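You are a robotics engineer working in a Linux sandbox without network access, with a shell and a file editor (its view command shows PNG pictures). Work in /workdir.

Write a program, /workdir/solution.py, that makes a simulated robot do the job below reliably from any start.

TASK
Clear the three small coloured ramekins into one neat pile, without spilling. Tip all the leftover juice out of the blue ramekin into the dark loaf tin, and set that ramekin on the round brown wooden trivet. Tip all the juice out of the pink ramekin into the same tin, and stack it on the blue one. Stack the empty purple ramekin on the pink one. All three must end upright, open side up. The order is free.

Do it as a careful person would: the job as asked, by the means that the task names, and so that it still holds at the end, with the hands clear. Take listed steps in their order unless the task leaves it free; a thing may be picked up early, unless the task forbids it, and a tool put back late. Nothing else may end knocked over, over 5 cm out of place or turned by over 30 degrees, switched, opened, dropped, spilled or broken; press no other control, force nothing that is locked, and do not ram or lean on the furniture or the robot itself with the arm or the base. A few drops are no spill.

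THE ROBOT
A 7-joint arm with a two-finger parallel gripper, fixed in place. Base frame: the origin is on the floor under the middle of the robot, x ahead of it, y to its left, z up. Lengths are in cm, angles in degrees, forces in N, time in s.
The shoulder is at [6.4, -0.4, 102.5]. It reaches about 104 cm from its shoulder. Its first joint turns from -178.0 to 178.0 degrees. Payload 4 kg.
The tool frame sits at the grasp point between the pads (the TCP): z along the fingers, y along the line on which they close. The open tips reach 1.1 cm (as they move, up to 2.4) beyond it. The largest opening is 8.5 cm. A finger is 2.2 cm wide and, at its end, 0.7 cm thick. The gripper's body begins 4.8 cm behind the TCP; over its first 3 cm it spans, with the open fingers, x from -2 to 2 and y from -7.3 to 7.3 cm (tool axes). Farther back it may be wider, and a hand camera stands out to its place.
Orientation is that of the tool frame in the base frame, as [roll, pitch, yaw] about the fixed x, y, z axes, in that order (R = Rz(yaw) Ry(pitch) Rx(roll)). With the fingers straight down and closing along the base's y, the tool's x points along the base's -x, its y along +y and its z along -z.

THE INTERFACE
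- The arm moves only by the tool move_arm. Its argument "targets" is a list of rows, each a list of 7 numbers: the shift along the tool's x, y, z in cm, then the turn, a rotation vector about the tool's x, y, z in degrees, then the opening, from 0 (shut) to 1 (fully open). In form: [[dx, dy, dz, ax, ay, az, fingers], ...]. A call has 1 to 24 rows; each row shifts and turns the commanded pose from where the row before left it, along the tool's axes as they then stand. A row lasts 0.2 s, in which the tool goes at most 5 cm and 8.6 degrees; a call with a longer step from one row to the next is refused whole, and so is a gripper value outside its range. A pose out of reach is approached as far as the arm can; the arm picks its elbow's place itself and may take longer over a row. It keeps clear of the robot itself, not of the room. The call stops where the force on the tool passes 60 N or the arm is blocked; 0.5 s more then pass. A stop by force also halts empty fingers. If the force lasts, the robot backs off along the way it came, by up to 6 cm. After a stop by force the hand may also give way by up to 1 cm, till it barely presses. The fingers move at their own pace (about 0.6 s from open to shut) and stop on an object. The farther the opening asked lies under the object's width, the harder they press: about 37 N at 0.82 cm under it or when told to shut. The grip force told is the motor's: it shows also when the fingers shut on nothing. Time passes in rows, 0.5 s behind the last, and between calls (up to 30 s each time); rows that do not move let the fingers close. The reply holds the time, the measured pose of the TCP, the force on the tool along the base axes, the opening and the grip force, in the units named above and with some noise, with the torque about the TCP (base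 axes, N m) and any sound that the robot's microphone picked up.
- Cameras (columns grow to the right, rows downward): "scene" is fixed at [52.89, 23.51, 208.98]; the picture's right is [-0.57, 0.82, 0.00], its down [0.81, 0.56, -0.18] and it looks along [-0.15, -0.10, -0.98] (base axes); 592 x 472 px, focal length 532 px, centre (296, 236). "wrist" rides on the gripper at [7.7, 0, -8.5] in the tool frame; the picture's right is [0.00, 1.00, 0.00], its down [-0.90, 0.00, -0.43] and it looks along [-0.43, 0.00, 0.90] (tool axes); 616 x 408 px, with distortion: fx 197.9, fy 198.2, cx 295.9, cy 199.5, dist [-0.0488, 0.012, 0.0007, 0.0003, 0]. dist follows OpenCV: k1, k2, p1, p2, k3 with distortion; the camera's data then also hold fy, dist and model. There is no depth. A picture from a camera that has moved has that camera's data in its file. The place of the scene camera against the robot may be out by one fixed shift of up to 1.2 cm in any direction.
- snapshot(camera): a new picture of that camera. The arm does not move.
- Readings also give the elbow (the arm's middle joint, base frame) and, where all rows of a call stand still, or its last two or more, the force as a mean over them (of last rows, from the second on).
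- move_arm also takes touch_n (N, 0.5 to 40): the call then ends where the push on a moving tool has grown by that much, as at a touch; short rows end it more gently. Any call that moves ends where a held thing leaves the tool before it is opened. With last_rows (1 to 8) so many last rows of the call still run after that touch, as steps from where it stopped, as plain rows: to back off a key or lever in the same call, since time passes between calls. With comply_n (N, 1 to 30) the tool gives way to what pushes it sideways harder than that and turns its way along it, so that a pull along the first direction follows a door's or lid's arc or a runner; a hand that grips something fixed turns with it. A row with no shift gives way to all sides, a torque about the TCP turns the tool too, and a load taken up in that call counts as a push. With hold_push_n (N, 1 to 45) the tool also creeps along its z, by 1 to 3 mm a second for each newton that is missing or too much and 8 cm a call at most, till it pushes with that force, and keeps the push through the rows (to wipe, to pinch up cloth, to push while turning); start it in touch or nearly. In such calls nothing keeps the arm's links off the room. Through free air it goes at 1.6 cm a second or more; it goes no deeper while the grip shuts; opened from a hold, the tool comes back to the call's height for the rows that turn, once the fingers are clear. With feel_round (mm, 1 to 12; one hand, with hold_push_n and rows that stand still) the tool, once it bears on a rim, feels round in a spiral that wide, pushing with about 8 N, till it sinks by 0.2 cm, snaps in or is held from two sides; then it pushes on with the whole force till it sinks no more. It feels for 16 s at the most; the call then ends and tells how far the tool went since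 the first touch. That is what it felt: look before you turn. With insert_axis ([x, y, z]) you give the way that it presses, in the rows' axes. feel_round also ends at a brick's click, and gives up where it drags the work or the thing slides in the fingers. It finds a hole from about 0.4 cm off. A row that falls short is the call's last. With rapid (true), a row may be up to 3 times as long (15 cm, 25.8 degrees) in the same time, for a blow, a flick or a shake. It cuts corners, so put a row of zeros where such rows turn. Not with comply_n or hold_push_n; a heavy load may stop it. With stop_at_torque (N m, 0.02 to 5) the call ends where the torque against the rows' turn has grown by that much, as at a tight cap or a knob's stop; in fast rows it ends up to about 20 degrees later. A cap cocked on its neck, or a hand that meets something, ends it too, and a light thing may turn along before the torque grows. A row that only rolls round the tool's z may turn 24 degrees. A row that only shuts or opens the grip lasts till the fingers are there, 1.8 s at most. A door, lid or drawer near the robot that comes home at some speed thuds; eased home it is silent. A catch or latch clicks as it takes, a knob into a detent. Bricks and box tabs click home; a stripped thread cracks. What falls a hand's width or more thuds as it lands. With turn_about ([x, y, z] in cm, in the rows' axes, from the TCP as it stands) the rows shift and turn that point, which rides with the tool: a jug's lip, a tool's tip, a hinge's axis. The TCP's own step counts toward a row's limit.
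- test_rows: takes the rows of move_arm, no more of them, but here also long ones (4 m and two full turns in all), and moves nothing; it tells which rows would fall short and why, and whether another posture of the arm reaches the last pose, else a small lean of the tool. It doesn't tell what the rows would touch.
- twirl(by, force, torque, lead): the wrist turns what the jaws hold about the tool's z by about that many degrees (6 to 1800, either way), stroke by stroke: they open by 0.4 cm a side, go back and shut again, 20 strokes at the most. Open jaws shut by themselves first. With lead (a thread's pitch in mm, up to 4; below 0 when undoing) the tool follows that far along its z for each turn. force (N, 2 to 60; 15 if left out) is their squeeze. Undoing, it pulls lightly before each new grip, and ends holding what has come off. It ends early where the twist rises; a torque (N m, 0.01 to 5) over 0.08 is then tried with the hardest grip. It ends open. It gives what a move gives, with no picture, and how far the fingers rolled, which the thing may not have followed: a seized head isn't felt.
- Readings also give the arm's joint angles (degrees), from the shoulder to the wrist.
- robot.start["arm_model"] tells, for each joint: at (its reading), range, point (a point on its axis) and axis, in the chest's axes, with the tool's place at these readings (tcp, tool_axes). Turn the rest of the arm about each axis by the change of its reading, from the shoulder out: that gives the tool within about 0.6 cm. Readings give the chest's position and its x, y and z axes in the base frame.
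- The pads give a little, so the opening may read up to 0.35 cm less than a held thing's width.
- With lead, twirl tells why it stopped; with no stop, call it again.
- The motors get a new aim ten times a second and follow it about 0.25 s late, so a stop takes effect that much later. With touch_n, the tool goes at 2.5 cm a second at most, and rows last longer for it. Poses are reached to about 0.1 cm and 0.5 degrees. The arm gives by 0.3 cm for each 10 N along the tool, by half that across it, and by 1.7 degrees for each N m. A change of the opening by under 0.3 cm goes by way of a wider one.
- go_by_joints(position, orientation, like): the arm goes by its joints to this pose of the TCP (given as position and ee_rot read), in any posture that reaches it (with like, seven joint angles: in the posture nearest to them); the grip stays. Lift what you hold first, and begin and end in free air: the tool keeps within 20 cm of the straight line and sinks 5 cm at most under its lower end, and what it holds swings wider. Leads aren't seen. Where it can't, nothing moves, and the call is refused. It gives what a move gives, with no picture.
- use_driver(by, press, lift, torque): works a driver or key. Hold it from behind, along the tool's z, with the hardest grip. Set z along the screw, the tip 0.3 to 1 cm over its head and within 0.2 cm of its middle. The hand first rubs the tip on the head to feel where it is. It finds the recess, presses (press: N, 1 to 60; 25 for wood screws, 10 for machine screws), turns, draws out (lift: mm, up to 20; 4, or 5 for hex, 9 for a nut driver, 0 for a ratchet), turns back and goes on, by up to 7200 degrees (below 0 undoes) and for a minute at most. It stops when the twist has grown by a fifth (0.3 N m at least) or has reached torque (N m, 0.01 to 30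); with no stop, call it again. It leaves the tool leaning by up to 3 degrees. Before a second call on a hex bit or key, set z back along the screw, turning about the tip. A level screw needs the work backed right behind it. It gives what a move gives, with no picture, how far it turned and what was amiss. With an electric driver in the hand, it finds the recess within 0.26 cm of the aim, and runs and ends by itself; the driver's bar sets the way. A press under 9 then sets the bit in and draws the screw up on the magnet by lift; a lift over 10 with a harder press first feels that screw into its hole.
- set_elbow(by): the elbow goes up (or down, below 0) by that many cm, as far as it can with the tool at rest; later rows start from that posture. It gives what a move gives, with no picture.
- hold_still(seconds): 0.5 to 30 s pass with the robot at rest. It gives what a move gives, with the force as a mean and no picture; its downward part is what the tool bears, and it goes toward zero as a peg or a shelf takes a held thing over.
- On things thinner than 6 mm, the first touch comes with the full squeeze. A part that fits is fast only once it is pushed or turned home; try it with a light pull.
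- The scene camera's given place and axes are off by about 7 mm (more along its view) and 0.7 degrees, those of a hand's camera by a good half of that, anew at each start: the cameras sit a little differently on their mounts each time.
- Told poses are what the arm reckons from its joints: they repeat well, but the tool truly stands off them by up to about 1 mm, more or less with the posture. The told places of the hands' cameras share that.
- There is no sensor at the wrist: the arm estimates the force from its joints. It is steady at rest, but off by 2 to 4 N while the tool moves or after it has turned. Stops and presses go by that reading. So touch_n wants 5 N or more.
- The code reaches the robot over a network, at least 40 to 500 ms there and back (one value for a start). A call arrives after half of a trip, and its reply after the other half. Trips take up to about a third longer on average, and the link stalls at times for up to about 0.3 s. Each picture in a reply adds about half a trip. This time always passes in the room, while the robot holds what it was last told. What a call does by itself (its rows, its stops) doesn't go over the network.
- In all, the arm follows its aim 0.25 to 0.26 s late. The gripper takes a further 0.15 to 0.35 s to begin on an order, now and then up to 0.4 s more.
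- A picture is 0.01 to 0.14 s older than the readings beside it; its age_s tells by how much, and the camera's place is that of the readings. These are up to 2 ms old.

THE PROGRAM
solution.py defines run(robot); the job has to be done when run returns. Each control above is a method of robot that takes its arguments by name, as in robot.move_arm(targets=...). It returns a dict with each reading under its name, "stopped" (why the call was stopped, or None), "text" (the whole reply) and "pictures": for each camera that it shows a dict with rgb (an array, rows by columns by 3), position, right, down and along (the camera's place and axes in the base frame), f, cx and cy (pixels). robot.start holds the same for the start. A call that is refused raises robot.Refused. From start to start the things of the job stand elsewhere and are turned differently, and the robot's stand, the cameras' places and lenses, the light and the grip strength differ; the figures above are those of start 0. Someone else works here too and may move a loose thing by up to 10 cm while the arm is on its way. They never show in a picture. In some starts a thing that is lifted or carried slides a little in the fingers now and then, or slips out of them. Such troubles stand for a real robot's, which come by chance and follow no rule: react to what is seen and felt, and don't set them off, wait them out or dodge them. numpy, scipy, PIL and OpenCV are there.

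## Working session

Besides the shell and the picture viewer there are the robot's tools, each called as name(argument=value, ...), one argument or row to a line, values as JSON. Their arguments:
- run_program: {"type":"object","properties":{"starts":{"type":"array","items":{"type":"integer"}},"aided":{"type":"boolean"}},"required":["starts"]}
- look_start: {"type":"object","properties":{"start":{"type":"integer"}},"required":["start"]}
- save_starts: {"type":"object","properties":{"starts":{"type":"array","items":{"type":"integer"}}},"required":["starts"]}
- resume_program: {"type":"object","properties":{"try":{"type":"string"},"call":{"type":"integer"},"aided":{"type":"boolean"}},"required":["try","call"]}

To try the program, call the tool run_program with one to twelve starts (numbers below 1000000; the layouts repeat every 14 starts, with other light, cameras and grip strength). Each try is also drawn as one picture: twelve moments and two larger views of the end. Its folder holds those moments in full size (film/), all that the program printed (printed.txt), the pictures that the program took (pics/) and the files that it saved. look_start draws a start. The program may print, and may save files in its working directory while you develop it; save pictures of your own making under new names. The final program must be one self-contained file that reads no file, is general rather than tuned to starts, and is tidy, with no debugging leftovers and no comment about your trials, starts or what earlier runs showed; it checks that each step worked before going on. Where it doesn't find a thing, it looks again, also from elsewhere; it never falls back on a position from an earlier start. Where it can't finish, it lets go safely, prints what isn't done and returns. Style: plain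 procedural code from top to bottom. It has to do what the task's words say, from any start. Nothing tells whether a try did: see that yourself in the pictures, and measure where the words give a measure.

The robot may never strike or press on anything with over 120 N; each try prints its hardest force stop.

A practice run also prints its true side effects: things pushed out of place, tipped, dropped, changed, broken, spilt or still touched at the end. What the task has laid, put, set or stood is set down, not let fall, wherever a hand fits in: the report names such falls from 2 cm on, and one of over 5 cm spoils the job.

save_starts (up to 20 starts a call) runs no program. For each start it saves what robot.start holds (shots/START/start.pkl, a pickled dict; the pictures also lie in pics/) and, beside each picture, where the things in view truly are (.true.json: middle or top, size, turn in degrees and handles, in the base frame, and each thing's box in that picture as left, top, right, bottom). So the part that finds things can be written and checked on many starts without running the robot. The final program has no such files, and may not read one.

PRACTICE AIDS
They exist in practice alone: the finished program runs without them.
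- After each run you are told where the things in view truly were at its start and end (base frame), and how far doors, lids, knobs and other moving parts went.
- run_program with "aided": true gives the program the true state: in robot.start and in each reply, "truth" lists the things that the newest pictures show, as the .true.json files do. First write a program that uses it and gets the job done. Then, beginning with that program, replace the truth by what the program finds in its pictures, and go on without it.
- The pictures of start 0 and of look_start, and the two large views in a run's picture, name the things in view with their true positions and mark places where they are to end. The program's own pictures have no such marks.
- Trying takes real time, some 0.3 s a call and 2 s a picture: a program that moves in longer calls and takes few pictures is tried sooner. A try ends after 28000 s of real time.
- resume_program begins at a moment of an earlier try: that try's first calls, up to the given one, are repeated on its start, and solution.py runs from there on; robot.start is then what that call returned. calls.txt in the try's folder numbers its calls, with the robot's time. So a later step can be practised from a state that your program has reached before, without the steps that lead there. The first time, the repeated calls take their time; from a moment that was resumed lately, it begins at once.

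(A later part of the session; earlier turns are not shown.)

run_program(
  starts=[45,47,48,49,50,51,52,53,54,55,56,62],
)

```text
start 45: the program ran to its end; ended at 232 s after 133 calls; force stops 0; side effects: none; picture: runs/008_start45/film.png
truly, at the start (base frame, cm): ramekin middle [66.2, -2.6, 93.3], turned -167.0 degrees; loaf tin middle [43.2, 28.9, 94.5], turned -35.0 degrees; wood slice trivet top [53.0, -37.0, 92.8], turned -90.0 degrees; ramekin middle [42.1, -6.2, 93.3], turned 111.0 degrees; ramekin middle [44.9, -20.0, 93.3], turned -85.0 degrees; lid middle [70.3, -18.5, 114.1], turned -152.0 degrees; cream carton middle [70.3, -18.5, 102.6], turned -152.0 degrees; wood slice trivet middle [53.0, -37.0, 91.9], turned -90.0 degrees
truly, at the end (base frame, cm): ramekin middle [52.9, -36.8, 95.1], turned 159.0 degrees; loaf tin middle [43.2, 28.9, 94.5], turned -35.0 degrees; ramekin middle [52.8, -36.8, 99.7], turned 84.0 degrees; ramekin middle [52.9, -36.4, 104.3], turned -94.0 degrees; lid middle [70.3, -18.5, 114.1], turned -152.0 degrees; orange bottle cap middle [74.3, 7.3, 108.5], turned 178.0 degrees; orange bottle cap middle [79.0, 13.3, 108.5], turned -128.0 degrees; cream carton middle [70.3, -18.5, 102.6], turned -152.0 degrees; small milk bottle middle [74.3, 7.3, 100.0], turned 178.0 degrees; small milk bottle middle [79.0, 13.3, 100.0], turned -128.0 degrees; orange bottle cap middle [85.8, 12.1, 94.1], turned -165.0 degrees
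truly, parts that move: blender speed dial turns from 0 (shut) to 170 (open) degrees: 0 at the start, 0 to 0 on the way, 0 at the end
Done: the juice is in the tin and the three ramekins are piled on the trivet.

start 47: the program ran to its end; ended at 284 s after 151 calls; force stops 0; side effects: none; picture: runs/008_start47/film.png
truly, at the start (base frame, cm): ramekin middle [60.4, 7.6, 93.3], turned 60.0 degrees; loaf tin middle [52.5, 30.7, 94.5], turned 39.0 degrees; wood slice trivet top [53.0, -27.0, 92.8], turned -90.0 degrees; ramekin middle [47.1, 3.3, 93.3], turned -107.0 degrees; ramekin middle [55.8, -10.0, 93.3], turned -115.0 degrees; lid middle [70.3, -8.5, 114.1], turned -152.0 degrees; orange bottle cap middle [74.3, 17.3, 108.5], turned 178.0 degrees; cream carton middle [70.3, -8.5, 102.6], turned -152.0 degrees
truly, at the end (base frame, cm): ramekin middle [52.9, -27.1, 95.1], turned 32.0 degrees; loaf tin middle [52.5, 30.7, 94.5], turned 39.0 degrees; ramekin middle [53.1, -27.1, 99.7], turned -135.0 degrees; ramekin middle [53.2, -27.2, 104.3], turned -131.0 degrees; lid middle [70.3, -8.5, 114.1], turned -152.0 degrees; cream carton middle [70.3, -8.5, 102.6], turned -152.0 degrees; orange bottle cap middle [74.3, 17.3, 108.5], turned 178.0 degrees; orange bottle cap middle [79.0, 23.4, 108.5], turned -128.0 degrees; small milk bottle middle [74.3, 17.3, 100.0], turned 178.0 degrees; blender speed dial middle [89.1, -22.4, 101.2], turned to 0.0 degrees (shut 0.0, open 170.0); small milk bottle middle [79.0, 23.4, 100.0], turned -128.0 degrees; wood slice trivet middle [53.0, -27.0, 91.9], turned -90.0 degrees
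truly, parts that move: blender speed dial turns from 0 (shut) to 170 (open) degrees: 0 at the start, 0 to 0 on the way, 0 at the end
Setback: the blue ramekin slipped out of the fingers.
Done: the juice is in the tin and the three ramekins are piled on the trivet.

start 48: the program ran to its end; ended at 288 s after 151 calls; force stops 0; side effects: none; picture: runs/008_start48/film.png
truly, at the start (base frame, cm): ramekin middle [68.2, -1.5, 93.3], turned 177.0 degrees; loaf tin middle [52.7, 17.5, 94.5], turned -13.0 degrees; wood slice trivet top [63.0, -32.0, 92.8], turned -90.0 degrees; ramekin middle [51.7, 0.4, 93.3], turned -151.0 degrees; ramekin middle [68.4, -15.5, 93.3], turned 63.0 degrees
truly, at the end (base frame, cm): ramekin middle [63.0, -32.1, 95.1], turned 163.0 degrees; loaf tin middle [52.7, 17.5, 94.5], turned -13.0 degrees; ramekin middle [63.1, -32.0, 99.7], turned 173.0 degrees; ramekin middle [63.2, -32.1, 104.3], turned 39.0 degrees; lid middle [80.3, -13.5, 114.1], turned -152.0 degrees; cream carton middle [80.3, -13.5, 102.6], turned -152.0 degrees; orange bottle cap middle [84.3, 12.3, 108.5], turned 178.0 degrees; orange bottle cap middle [89.0, 18.3, 108.5], turned -128.0 degrees; small milk bottle middle [84.3, 12.3, 100.0], turned 178.0 degrees; small milk bottle middle [89.0, 18.3, 100.0], turned -128.0 degrees; wood slice trivet middle [63.0, -32.0, 91.9], turned -90.0 degrees
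truly, parts that move: blender speed dial turns from 0 (shut) to 170 (open) degrees: 0 at the start, 0 to 0 on the way, 0 at the end
Setback: the blue ramekin slipped out of the fingers.
Done: the juice is in the tin and the three ramekins are piled on the trivet.

start 49: the program ran to its end; ended at 241 s after 128 calls; force stops 0; side effects: none; picture: runs/008_start49/film.png
truly, at the start (base frame, cm): ramekin middle [70.4, -4.9, 93.3], turned 166.0 degrees; loaf tin middle [44.9, 21.7, 94.5], turned 161.0 degrees; wood slice trivet top [53.0, -37.0, 92.8], turned -90.0 degrees; ramekin middle [43.5, -14.6, 93.3], turned 9.0 degrees; ramekin middle [38.2, -33.9, 93.3], turned -105.0 degrees; orange bottle cap middle [74.3, 7.3, 108.5], turned 178.0 degrees; orange bottle cap middle [79.0, 13.4, 108.5], turned -128.0 degrees; small milk bottle middle [74.3, 7.3, 100.0], turned 178.0 degrees; small milk bottle middle [79.0, 13.4, 100.0], turned -128.0 degrees
truly, at the end (base frame, cm): ramekin middle [53.0, -37.1, 95.1], turned 115.0 degrees; loaf tin middle [44.9, 21.7, 94.5], turned 161.0 degrees; wood slice trivet top [53.0, -37.0, 92.8], turned -90.0 degrees; ramekin middle [52.9, -37.2, 99.7], turned -5.0 degrees; ramekin middle [53.0, -37.0, 104.3], turned -95.0 degrees; lid middle [70.3, -18.5, 114.1], turned -152.0 degrees; orange bottle cap middle [74.3, 7.3, 108.5], turned 178.0 degrees; orange bottle cap middle [79.0, 13.4, 108.5], turned -128.0 degrees; cream carton middle [70.3, -18.5, 102.6], turned -152.0 degrees; small milk bottle middle [74.3, 7.3, 100.0], turned 178.0 degrees; small milk bottle middle [79.0, 13.4, 100.0], turned -128.0 degrees; orange bottle cap middle [85.8, 12.2, 94.1], turned -165.0 degrees
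truly, parts that move: blender speed dial turns from 0 (shut) to 170 (open) degrees: 0 at the start, 0 to 0 on the way, 0 at the end
Done: the juice is in the tin and the three ramekins are piled on the trivet.

start 50: the program ran to its end; ended at 400 s after 201 calls; force stops 0; side effects: none; picture: runs/008_start50/film.png
truly, at the start (base frame, cm): ramekin middle [54.1, 9.4, 93.3], turned -23.0 degrees; loaf tin middle [50.1, 27.1, 94.5], turned -167.0 degrees; wood slice trivet top [53.0, -27.0, 92.8], turned -90.0 degrees; ramekin middle [42.9, -5.5, 93.3], turned -165.0 degrees; ramekin middle [58.5, -5.2, 93.3], turned 82.0 degrees; lid middle [70.3, -8.5, 114.1], turned -152.0 degrees; cream carton middle [70.3, -8.5, 102.6], turned -152.0 degrees; wood slice trivet middle [53.0, -27.0, 91.9], turned -90.0 degrees
truly, at the end (base frame, cm): ramekin middle [53.0, -27.0, 95.1], turned -40.0 degrees; loaf tin middle [50.1, 27.1, 94.5], turned -167.0 degrees; ramekin middle [52.9, -27.0, 99.7], turned -172.0 degrees; ramekin middle [52.8, -27.0, 104.3], turned 62.0 degrees; lid middle [70.3, -8.5, 114.1], turned -152.0 degrees; cream carton middle [70.3, -8.5, 102.6], turned -152.0 degrees; orange bottle cap middle [74.3, 17.3, 108.5], turned 178.0 degrees; orange bottle cap middle [79.0, 23.3, 108.5], turned -128.0 degrees; small milk bottle middle [74.3, 17.3, 100.0], turned 178.0 degrees; blender speed dial middle [89.1, -22.4, 101.2], turned to 0.0 degrees (shut 0.0, open 170.0); small milk bottle middle [79.0, 23.3, 100.0], turned -128.0 degrees; wood slice trivet middle [53.0, -27.0, 91.9], turned -90.0 degrees
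truly, parts that move: blender speed dial turns from 0 (shut) to 170 (open) degrees: 0 at the start, 0 to 0 on the way, 0 at the end
Setback: the blue ramekin slipped out of the fingers.
Setback: the pink ramekin slipped out of the fingers.
Setback: the pink ramekin slipped out of the fingers.
Done: the juice is in the tin and the three ramekins are piled on the trivet.

start 51: the program ran to its end; ended at 247 s after 145 calls; force stops 0; side effects: none; picture: runs/008_start51/film.png
truly, at the start (base frame, cm): ramekin middle [73.2, 0.2, 93.3], turned 93.0 degrees; loaf tin middle [43.8, 25.0, 94.5], turned -153.0 degrees; wood slice trivet top [53.0, -32.0, 92.8], turned -90.0 degrees; ramekin middle [47.4, 6.3, 93.3], turned 90.0 degrees; ramekin middle [40.7, -17.1, 93.3], turned -92.0 degrees; lid middle [70.3, -13.5, 114.1], turned -152.0 degrees; wood slice trivet middle [53.0, -32.0, 91.9], turned -90.0 degrees; cream carton middle [70.3, -13.5, 102.6], turned -152.0 degrees
truly, at the end (base frame, cm): ramekin middle [53.2, -32.1, 95.1], turned 31.0 degrees; loaf tin middle [43.8, 25.0, 94.5], turned -153.0 degrees; ramekin middle [53.4, -32.1, 99.7], turned 71.0 degrees; ramekin middle [53.6, -32.2, 104.3], turned -91.0 degrees; lid middle [70.3, -13.5, 114.1], turned -152.0 degrees; orange bottle cap middle [74.3, 12.3, 108.5], turned 178.0 degrees; cream carton middle [70.3, -13.5, 102.6], turned -152.0 degrees; orange bottle cap middle [79.0, 18.3, 108.5], turned -128.0 degrees; small milk bottle middle [74.3, 12.3, 100.0], turned 178.0 degrees; small milk bottle middle [79.0, 18.3, 100.0], turned -128.0 degrees; blender speed dial middle [89.1, -27.4, 101.2], turned to 0.0 degrees (shut 0.0, open 170.0); orange bottle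 cap middle [85.8, 17.1, 94.1], turned -165.0 degrees
truly, parts that move: blender speed dial turns from 0 (shut) to 170 (open) degrees: 0 at the start, 0 to 0 on the way, 0 at the end
Setback: the purple ramekin is no longer where it was.
Done: the juice is in the tin and the three ramekins are piled on the trivet.

start 52: the program ran to its end; ended at 267 s after 144 calls; force stops 0; side effects: none; picture: runs/008_start52/film.png
truly, at the start (base frame, cm): ramekin middle [59.4, 4.7, 93.3], turned 31.0 degrees; loaf tin middle [47.9, 31.5, 94.5], turned 3.0 degrees; wood slice trivet top [58.0, -32.0, 92.8], turned -90.0 degrees; ramekin middle [43.1, 2.0, 93.3], turned 46.0 degrees; ramekin middle [57.4, -10.8, 93.3], turned 131.0 degrees; wood slice trivet middle [58.0, -32.0, 91.9], turned -90.0 degrees; lid middle [75.3, -13.5, 114.1], turned -152.0 degrees
truly, at the end (base frame, cm): ramekin middle [57.6, -32.0, 95.1], turned -3.0 degrees; loaf tin middle [47.9, 31.5, 94.5], turned 3.0 degrees; ramekin middle [57.6, -31.9, 99.7], turned 16.0 degrees; ramekin middle [57.7, -31.8, 104.3], turned 105.0 degrees; lid middle [75.3, -13.5, 114.1], turned -152.0 degrees; orange bottle cap middle [79.3, 12.3, 108.5], turned 178.0 degrees; cream carton middle [75.3, -13.5, 102.6], turned -152.0 degrees; orange bottle cap middle [84.0, 18.4, 108.5], turned -128.0 degrees; small milk bottle middle [79.3, 12.3, 100.0], turned 178.0 degrees; small milk bottle middle [84.0, 18.4, 100.0], turned -128.0 degrees; wood slice trivet middle [58.0, -32.0, 91.9], turned -90.0 degrees
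truly, parts that move: top right drawer unit drawer slides from 0 (shut) to 475 (open) mm: 0 at the start, 0 to 0 on the way, 0 at the end; blender speed dial turns from 0 (shut) to 170 (open) degrees: 0 at the start, 0 to 0 on the way, 0 at the end
Setback: the purple ramekin is no longer where it was.
Done: the juice is in the tin and the three ramekins are piled on the trivet.

start 53: the program ran to its end; ended at 226 s after 128 calls; force stops 0; side effects: none; picture: runs/008_start53/film.png
truly, at the start (base frame, cm): ramekin middle [70.6, 7.1, 93.3], turned -11.0 degrees; loaf tin middle [48.4, 30.6, 94.5], turned 171.0 degrees; wood slice trivet top [53.0, -27.0, 92.8], turned -90.0 degrees; ramekin middle [58.4, -11.0, 93.3], turned -166.0 degrees; ramekin middle [44.3, -5.9, 93.3], turned -18.0 degrees
truly, at the end (base frame, cm): ramekin middle [52.9, -27.0, 95.1], turned -64.0 degrees; loaf tin middle [48.4, 30.6, 94.5], turned 171.0 degrees; ramekin middle [52.9, -27.1, 99.7], turned 169.0 degrees; ramekin middle [53.0, -26.9, 104.3], turned -38.0 degrees; lid middle [70.3, -8.5, 114.1], turned -152.0 degrees; cream carton middle [70.3, -8.5, 102.6], turned -152.0 degrees; orange bottle cap middle [74.3, 17.3, 108.5], turned 178.0 degrees; orange bottle cap middle [79.0, 23.4, 108.5], turned -128.0 degrees; small milk bottle middle [74.3, 17.3, 100.0], turned 178.0 degrees; blender speed dial middle [89.1, -22.4, 101.2], turned to 0.0 degrees (shut 0.0, open 170.0); small milk bottle middle [79.0, 23.4, 100.0], turned -128.0 degrees; wood slice trivet middle [53.0, -27.0, 91.9], turned -90.0 degrees
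truly, parts that move: blender speed dial turns from 0 (shut) to 170 (open) degrees: 0 at the start, 0 to 0 on the way, 0 at the end
Done: the juice is in the tin and the three ramekins are piled on the trivet.

start 54: the program ran to its end; ended at 243 s after 128 calls; force stops 0; side effects: none; picture: runs/008_start54/film.png
truly, at the start (base frame, cm): ramekin middle [61.0, 4.1, 93.3], turned 160.0 degrees; loaf tin middle [55.9, 28.0, 94.5], turned -101.0 degrees; wood slice trivet top [58.0, -32.0, 92.8], turned -90.0 degrees; ramekin middle [48.5, -15.5, 93.3], turned 109.0 degrees; ramekin middle [60.8, -12.1, 93.3], turned -75.0 degrees
truly, at the end (base frame, cm): ramekin middle [58.0, -32.0, 95.1], turned 118.0 degrees; loaf tin middle [55.9, 28.0, 94.5], turned -101.0 degrees; ramekin middle [58.3, -31.9, 99.7], turned 99.0 degrees; ramekin middle [58.3, -31.8, 104.3], turned -94.0 degrees; lid middle [75.3, -13.5, 114.1], turned -152.0 degrees; orange bottle cap middle [79.3, 12.3, 108.5], turned 178.0 degrees; cream carton middle [75.3, -13.5, 102.6], turned -152.0 degrees; orange bottle cap middle [84.0, 18.3, 108.5], turned -128.0 degrees; small milk bottle middle [79.3, 12.3, 100.0], turned 178.0 degrees; small milk bottle middle [84.0, 18.3, 100.0], turned -128.0 degrees; wood slice trivet middle [58.0, -32.0, 91.9], turned -90.0 degrees
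truly, parts that move: blender speed dial turns from 0 (shut) to 170 (open) degrees: 0 at the start, 0 to 0 on the way, 0 at the end
Done: the juice is in the tin and the three ramekins are piled on the trivet.

start 55: the program ran to its end; ended at 257 s after 128 calls; force stops 0; side effects: none; picture: runs/008_start55/film.png
truly, at the start (base frame, cm): ramekin middle [75.8, 1.3, 93.3], turned 32.0 degrees; loaf tin middle [54.6, 18.7, 94.5], turned -90.0 degrees; wood slice trivet top [58.0, -32.0, 92.8], turned -90.0 degrees; ramekin middle [53.6, -0.9, 93.3], turned 92.0 degrees; ramekin middle [45.8, -13.2, 93.3], turned 58.0 degrees
truly, at the end (base frame, cm): ramekin middle [57.7, -31.9, 95.1], turned -27.0 degrees; loaf tin middle [54.6, 18.7, 94.5], turned -90.0 degrees; ramekin middle [57.6, -32.0, 99.7], turned 6.0 degrees; ramekin middle [57.6, -31.8, 104.3], turned 50.0 degrees; lid middle [75.3, -13.5, 114.1], turned -152.0 degrees; orange bottle cap middle [79.3, 12.3, 108.5], turned 178.0 degrees; cream carton middle [75.3, -13.5, 102.6], turned -152.0 degrees; orange bottle cap middle [84.0, 18.3, 108.5], turned -128.0 degrees; small milk bottle middle [79.3, 12.3, 100.0], turned 178.0 degrees; small milk bottle middle [84.0, 18.3, 100.0], turned -128.0 degrees; wood slice trivet middle [58.0, -32.0, 91.9], turned -90.0 degrees
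truly, parts that move: blender speed dial turns from 0 (shut) to 170 (open) degrees: 0 at the start, 0 to 0 on the way, 0 at the end
Done: the juice is in the tin and the three ramekins are piled on the trivet.

start 56: the program ran to its end; ended at 240 s after 128 calls; force stops 0; side effects: none; picture: runs/008_start56/film.png
truly, at the start (base frame, cm): ramekin middle [71.0, -2.7, 93.3], turned 6.0 degrees; loaf tin middle [43.0, 41.7, 94.5], turned 29.0 degrees; wood slice trivet top [53.0, -32.0, 92.8], turned -90.0 degrees; ramekin middle [39.6, 4.7, 93.3], turned 154.0 degrees; ramekin middle [51.4, -11.2, 93.3], turned -146.0 degrees; orange bottle cap middle [74.3, 12.3, 108.5], turned 178.0 degrees; lid middle [70.3, -13.5, 114.1], turned -152.0 degrees
truly, at the end (base frame, cm): ramekin middle [52.5, -32.0, 95.1], turned -34.0 degrees; loaf tin middle [43.0, 41.7, 94.5], turned 29.0 degrees; ramekin middle [52.6, -31.9, 99.7], turned 124.0 degrees; ramekin middle [52.6, -31.9, 104.3], turned -162.0 degrees; lid middle [70.3, -13.5, 114.1], turned -152.0 degrees; orange bottle cap middle [74.3, 12.3, 108.5], turned 178.0 degrees; cream carton middle [70.3, -13.5, 102.6], turned -152.0 degrees; orange bottle cap middle [79.0, 18.3, 108.5], turned -128.0 degrees; small milk bottle middle [74.3, 12.3, 100.0], turned 178.0 degrees; small milk bottle middle [79.0, 18.3, 100.0], turned -128.0 degrees; blender speed dial middle [89.1, -27.4, 101.2], turned to 0.0 degrees (shut 0.0, open 170.0); orange bottle cap middle [85.8, 17.1, 94.1], turned -165.0 degrees
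truly, parts that move: blender speed dial turns from 0 (shut) to 170 (open) degrees: 0 at the start, 0 to 0 on the way, 0 at the end; top right drawer unit drawer slides from 0 (shut) to 475 (open) mm: 0 at the start, 0 to 0 on the way, 0 at the end
Done: the juice is in the tin and the three ramekins are piled on the trivet.

start 62: the program ran to its end; ended at 251 s after 128 calls; force stops 0; side effects: none; picture: runs/008_start62/film.png
truly, at the start (base frame, cm): ramekin middle [68.2, -1.5, 93.3], turned 177.0 degrees; loaf tin middle [52.7, 17.5, 94.5], turned -13.0 degrees; wood slice trivet top [63.0, -32.0, 92.8], turned -90.0 degrees; ramekin middle [51.7, 0.4, 93.3], turned -151.0 degrees; ramekin middle [68.4, -15.5, 93.3], turned 63.0 degrees
truly, at the end (base frame, cm): ramekin middle [63.0, -32.0, 95.1], turned 162.0 degrees; loaf tin middle [52.7, 17.5, 94.5], turned -13.0 degrees; ramekin middle [62.9, -31.9, 99.7], turned 162.0 degrees; ramekin middle [62.9, -31.9, 104.3], turned 33.0 degrees; lid middle [80.3, -13.5, 114.1], turned -152.0 degrees; cream carton middle [80.3, -13.5, 102.6], turned -152.0 degrees; orange bottle cap middle [84.3, 12.3, 108.5], turned 178.0 degrees; orange bottle cap middle [89.0, 18.3, 108.5], turned -128.0 degrees; small milk bottle middle [84.3, 12.3, 100.0], turned 178.0 degrees; small milk bottle middle [89.0, 18.3, 100.0], turned -128.0 degrees; wood slice trivet middle [63.0, -32.0, 91.9], turned -90.0 degrees
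truly, parts that move: blender speed dial turns from 0 (shut) to 170 (open) degrees: 0 at the start, 0 to 0 on the way, 0 at the end
Done: the juice is in the tin and the three ramekins are piled on the trivet.
```

```bash
cd /workdir; python3 dev/st.py 008; for s in 47 48 50; do echo == $s; grep -v "^cand\|^hue\|^fit\|^PIC\|^gap\|^tin\|^trivet\|^pouryaw" runs/008_start$s/log.txt | grep -B3 "^SETB" | cut -c1-200; grep "^survey" runs/008_start$s/log.txt | sed 's/  */ /g' | cut -c1-200; done; for d in runs/008*; do grep "^gap" $d/log.txt | sort -k2 | head -1; done | xargs
```

```text
008_start45 el 134.0 |q| [ 54  42  60 131  93 106  73] q6min 27.0 tin 0.69 tv 0.67 |bl+1 c0.2 y-2 p0.6 |pi+1 c0.3 y-9 p0.6 p0.3 |pu+1 c0.3 y-27
008_start47 el 130.0 |q| [ 61  49  58 125  92  99  55] q6min 26.0 tin 0.83 tv 0.71 |bl+1 c0.2 y8 SB:n slipped out of the fingers |bl+1 c0.2 y8 p0.1 slide0.4/4 |pi+1 c0.3 y5 p0.1 slide0.3/8 |pu+1 c0.3 y-11
008_start48 el 132.0 |q| [ 46  45  35 120  92 104  60] q6min 26.0 tin 0.68 tv 0.7 |bl+1 c0.4 y-21 SB:n slipped out of the fingers |bl+1 c0.4 y-8 p0.1 |pi+1 c0.3 y11 p0.2 |pu+1 c0.4 y-4
008_start49 el 133.0 |q| [ 42  43  36 130  89 104  74] q6min 27.0 tin 0.67 tv 0.7 |bl+1 c0.4 y16 p0.8 |pi+1 c0.2 y-21 p0.4 |pu+1 c0.2 y-46
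008_start50 el 110.0 |q| [ 55  81  84 132  95  96  65] q6min 12.0 tin 0.84 tv 0.71 |bl+1 c0.1 y1 slide2.4/20 p0.1 slide0.1/6 slide0.9/11 SB:n slipped out of the fingers |bl+1 c0.2 y-27 |pi+1 c0.3 y-8 SB:n slipped out of the fingers |pi+1 c0.3 y-4 SB:n slipped out of the fingers |pi+1 c0.3 y-2 p0.3 |pu+1 c0.3 y-5
008_start51 el 134.0 |q| [ 51  41  60 132  93 107  74] q6min 26.0 tin 0.76 tv 0.66 |bl+1 c0.8 y30 p0.3 |pi+1 c0.6 y-11 p0.4 |pu+1 c0.2 y-26 SB:in is no longer where it was |pu+1 c0.2 y-34
008_start52 el 128.0 |q| [ 45  53  40 130  83  91  55] q6min 27.0 tin 0.74 tv 0.67 |bl+1 c0.2 y5 p0.1 slide0.4/8 |pi+1 c0.3 y3 p0.2 |pu+1 c0.3 y-12 SB:in is no longer where it was |pu+1 c0.2 y-6
008_start53 el 131.0 |q| [ 69  47  63 130 108 105  81] q6min 26.0 tin 0.84 tv 0.7 |bl+1 c0.4 y26 p1.1 |pi+1 c0.4 y-2 p0.5 |pu+1 c0.2 y-9
008_start54 el 125.0 |q| [ 42  59  44 118  82  90  51] q6min 28.0 tin 0.84 tv 0.67 |bl+1 c0.2 y14 p0.3 |pi+1 c0.3 y-20 p0.1 |pu+1 c0.2 y-12
008_start55 el 125.0 |q| [ 50  58  50 123  82  90  95] q6min 27.0 tin 0.84 tv 0.68 |bl+1 c0.6 y31 p0.4 |pi+1 c1.8 y59 p0.1 |pu+1 c0.2 y-18
008_start56 el 119.0 |q| [ 60  68  64 131  83  93  58] q6min 28.0 tin 0.71 tv 0.73 |bl+1 c0.3 y8 p0.2 |pi+1 c0.3 y-2 p0.1 |pu+1 c0.3 y-14
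008_start62 el 133.0 |q| [ 40  44  23 122  94  92  68] q6min 26.0 tin 0.7 tv 0.72 |bl+1 c0.3 y-11 p0.2 |pi+1 c0.4 y20 p0.2 |pu+1 c0.4 y6
== 47
sent 8 {touch_n: 10} t=39.0 p=[59.49, 11.73, 96.16] op=2.56 F=[-0.4, -1.8, 0.8] q=[18, 22, 3, 102, 11, 32, -15] el=142  
sent 2 {} t=40.8 p=[59.51, 11.69, 96.2] op=0.7 F=[-0.1, -2.7, -0.8] q=[18, 22, 3, 102, 11, 32, -15] el=142  
sent 8 {} t=43.0 p=[59.49, 11.81, 104.79] op=0.0 F=[0.0, -2.7, -1.1] q=[18, 17, 2, 92, 9, 47, -12] el=143  STOP stopped in row 8: the held thing left the tool; the commanded pose is now the measured o
SETBACK the blue ramekin slipped out of the fingers
survey blue [51.88 30.75 38. ] [ 53.2 -26.8 92.8] {blue: ([60.31 7.68 95.61] 0.08), pink: ([47.2 3.37 95.5 ] 0.05), purple: ([55.99 -9.86 95.55] 0.08)} 
survey blue [51.88 30.75 38. ] [ 53.2 -26.8 92.8] {blue: ([60.95 8.15 95.61] 0.09), pink: ([47.2 3.38 95.49] 0.04), purple: ([56. -9.85 95.56] 0.07)} 
survey pink [52.25 30.12 38. ] [ 53.2 -26.8 92.8] {blue: ([ 53.13 -26.94 97.4 ] 0.03), pink: ([47.21 3.37 95.49] 0.02), purple: ([56. -9.87 95.56] 0.08)} 
survey purple [52.25 30.25 38. ] [ 53.2 -26.6 92.8] {pink: ([ 53.35 -27.03 101.95] 0.21), purple: ([55.98 -9.87 95.55] 0.07)} 
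survey None [52.25 30.25 38. ] [ 53.2 -26.8 92.8] {purple: ([ 53.4 -27.06 106.54] 0.11)} 
== 48
sent 8 {touch_n: 10} t=38.9 p=[69.35, 2.48, 96.18] op=2.56 F=[0.8, 0.4, 0.1] q=[17, 35, 12, 80, 11, 46, -35] el=137  
sent 2 {} t=40.6 p=[69.34, 2.47, 96.21] op=0.72 F=[0.4, 0.9, -0.2] q=[17, 35, 12, 80, 11, 46, -35] el=137  
sent 8 {} t=43.2 p=[69.31, 2.42, 105.54] op=0.0 F=[0.5, -0.6, -1.2] q=[16, 31, 12, 69, 10, 61, -31] el=139  STOP stopped in row 8: the held thing left the tool; the commanded pose is now the measured 
SETBACK the blue ramekin slipped out of the fingers
survey blue [ 53. 17.12 167. ] [ 62.8 -31.8 92.8] {blue: ([67.91 -1.39 95.65] 0.05), pink: ([51.67 0.51 95.57] 0.03), purple: ([ 68.41 -15.44 95.56] 0.08)} 
survey blue [ 53.12 17.12 167. ] [ 62.8 -31.8 92.8] {pink: ([51.67 0.51 95.61] 0.04), purple: ([ 68.39 -15.43 95.6 ] 0.11), blue: ([69.81 2.33 96.11] 5.03)} 
survey pink [ 53.12 17.12 167. ] [ 62.8 -31.8 92.8] {blue: ([ 62.94 -32.03 97.4 ] 0.11), pink: ([51.67 0.5 95.61] 0.04), purple: ([ 68.39 -15.44 95.59] 0.11)} 
survey purple [ 53.12 17.12 167. ] [ 62.8 -31.8 92.8] {pink: ([ 63.1 -31.98 101.97] 0.12), purple: ([ 68.41 -15.45 95.6 ] 0.14)} 
survey None [ 53.12 17.12 167. ] [ 62.8 -31.8 92.8] {purple: ([ 63.14 -32.06 106.59] 0.10)} 
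== 50
sent 21 {} t=82.8 p=[43.86, -22.71, 107.47] op=0.47 F=[-0.2, 0.7, -5.3] q=[-7, -4, 25, 114, -2, 37, 8] el=144  
held [ 42.9  -26.33 102.15] [-0.07 -0.1  -2.44] [ 7.51 10.23 -5.47] juice 0.00
sent 7 {} t=85.9 p=[52.55, -22.2, 103.32] op=0.0 F=[-2.1, -1.0, -1.2] q=[1, 10, 22, 111, 18, 28, -16] el=144  STOP stopped in row 7: the held thing left the tool; the commanded pose is now the measure
SETBACK the blue ramekin slipped out of the fingers
--
sent 8 {touch_n: 10} t=181.4 p=[43.08, -1.32, 96.07] op=2.55 F=[0.3, -1.5, -0.3] q=[13, 1, 8, 130, 20, 27, -29] el=145  
sent 2 {} t=183.5 p=[43.07, -1.32, 96.06] op=0.68 F=[0.9, -1.9, 0.3] q=[13, 1, 8, 130, 20, 27, -28] el=145  
sent 8 {} t=186.1 p=[43.06, -1.27, 105.54] op=0.0 F=[0.4, -0.2, -1.6] q=[14, -7, 7, 117, 14, 47, -21] el=144  STOP stopped in row 8: the held thing left the tool; the commanded pose is now the measure
SETBACK the pink ramekin slipped out of the fingers
--
sent 8 {touch_n: 10} t=224.2 p=[43.7, 1.35, 96.01] op=2.52 F=[0.0, -1.4, -0.9] q=[18, 2, 9, 129, 20, 27, -29] el=144  
sent 2 {} t=226.2 p=[43.72, 1.36, 96.04] op=0.75 F=[-0.4, -1.5, -1.7] q=[18, 2, 9, 129, 19, 27, -27] el=144  
sent 8 {} t=228.6 p=[43.71, 1.37, 105.22] op=0.0 F=[-0.4, -1.2, -0.4] q=[23, -6, 13, 117, 15, 47, -22] el=144  STOP stopped in row 8: the held thing left the tool; the commanded pose is now the measur
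SETBACK the pink ramekin slipped out of the fingers
survey blue [49.75 26.88 14. ] [ 52.6 -26.6 92.8] {pink: ([42.67 -5.32 95.55] 0.05), purple: ([58.33 -5.01 95.46] 0.10), blue: ([53.78 9.4 95.82] 10.60)} 
survey blue [49.75 26.88 14. ] [ 52.6 -26.4 92.8] {blue: ([ 50.38 -22.38 97.39] 0.03), pink: ([42.66 -5.33 95.54] 0.05), purple: ([58.32 -5.02 95.47] 0.09)} 
survey pink [49.75 26.75 14. ] [ 52.6 -26.8 92.8] {blue: ([ 52.72 -26.76 97.38] 0.03), pink: ([42.67 -5.32 95.55] 0.05), purple: ([58.32 -5.03 95.48] 0.09)} 
survey pink [49.75 26.88 14. ] [ 52.6 -26.8 92.8] {blue: ([ 52.68 -26.8 97.39] 0.05), pink: ([43.69 -2.63 95.53] 0.04), purple: ([58.32 -5.04 95.47] 0.10)} 
survey pink [49.75 26.88 14. ] [ 52.6 -26.8 92.8] {blue: ([ 52.71 -26.79 97.38] 0.04), pink: ([44.06 -1.52 95.53] 0.02), purple: ([58.34 -5.03 95.47] 0.09)} 
survey purple [49.75 26.88 14. ] [ 52.8 -26.6 92.8] {pink: ([ 52.67 -26.78 101.89] 0.25), purple: ([58.33 -5.02 95.48] 0.09)} 
survey None [49.75 26.75 14. ] [ 52.6 -26.6 92.8] {purple: ([ 52.58 -26.81 106.42] 0.18)} 
gap (10.26 0) gap (10.94 7) gap (12.61 7) gap (15.56 7) gap (0.74 7) gap (12.66 7) gap (12.70 20) gap (1.89 19) gap (15.01 7) gap (14.58 7) gap (10.06 0) gap (17.67 7)
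```

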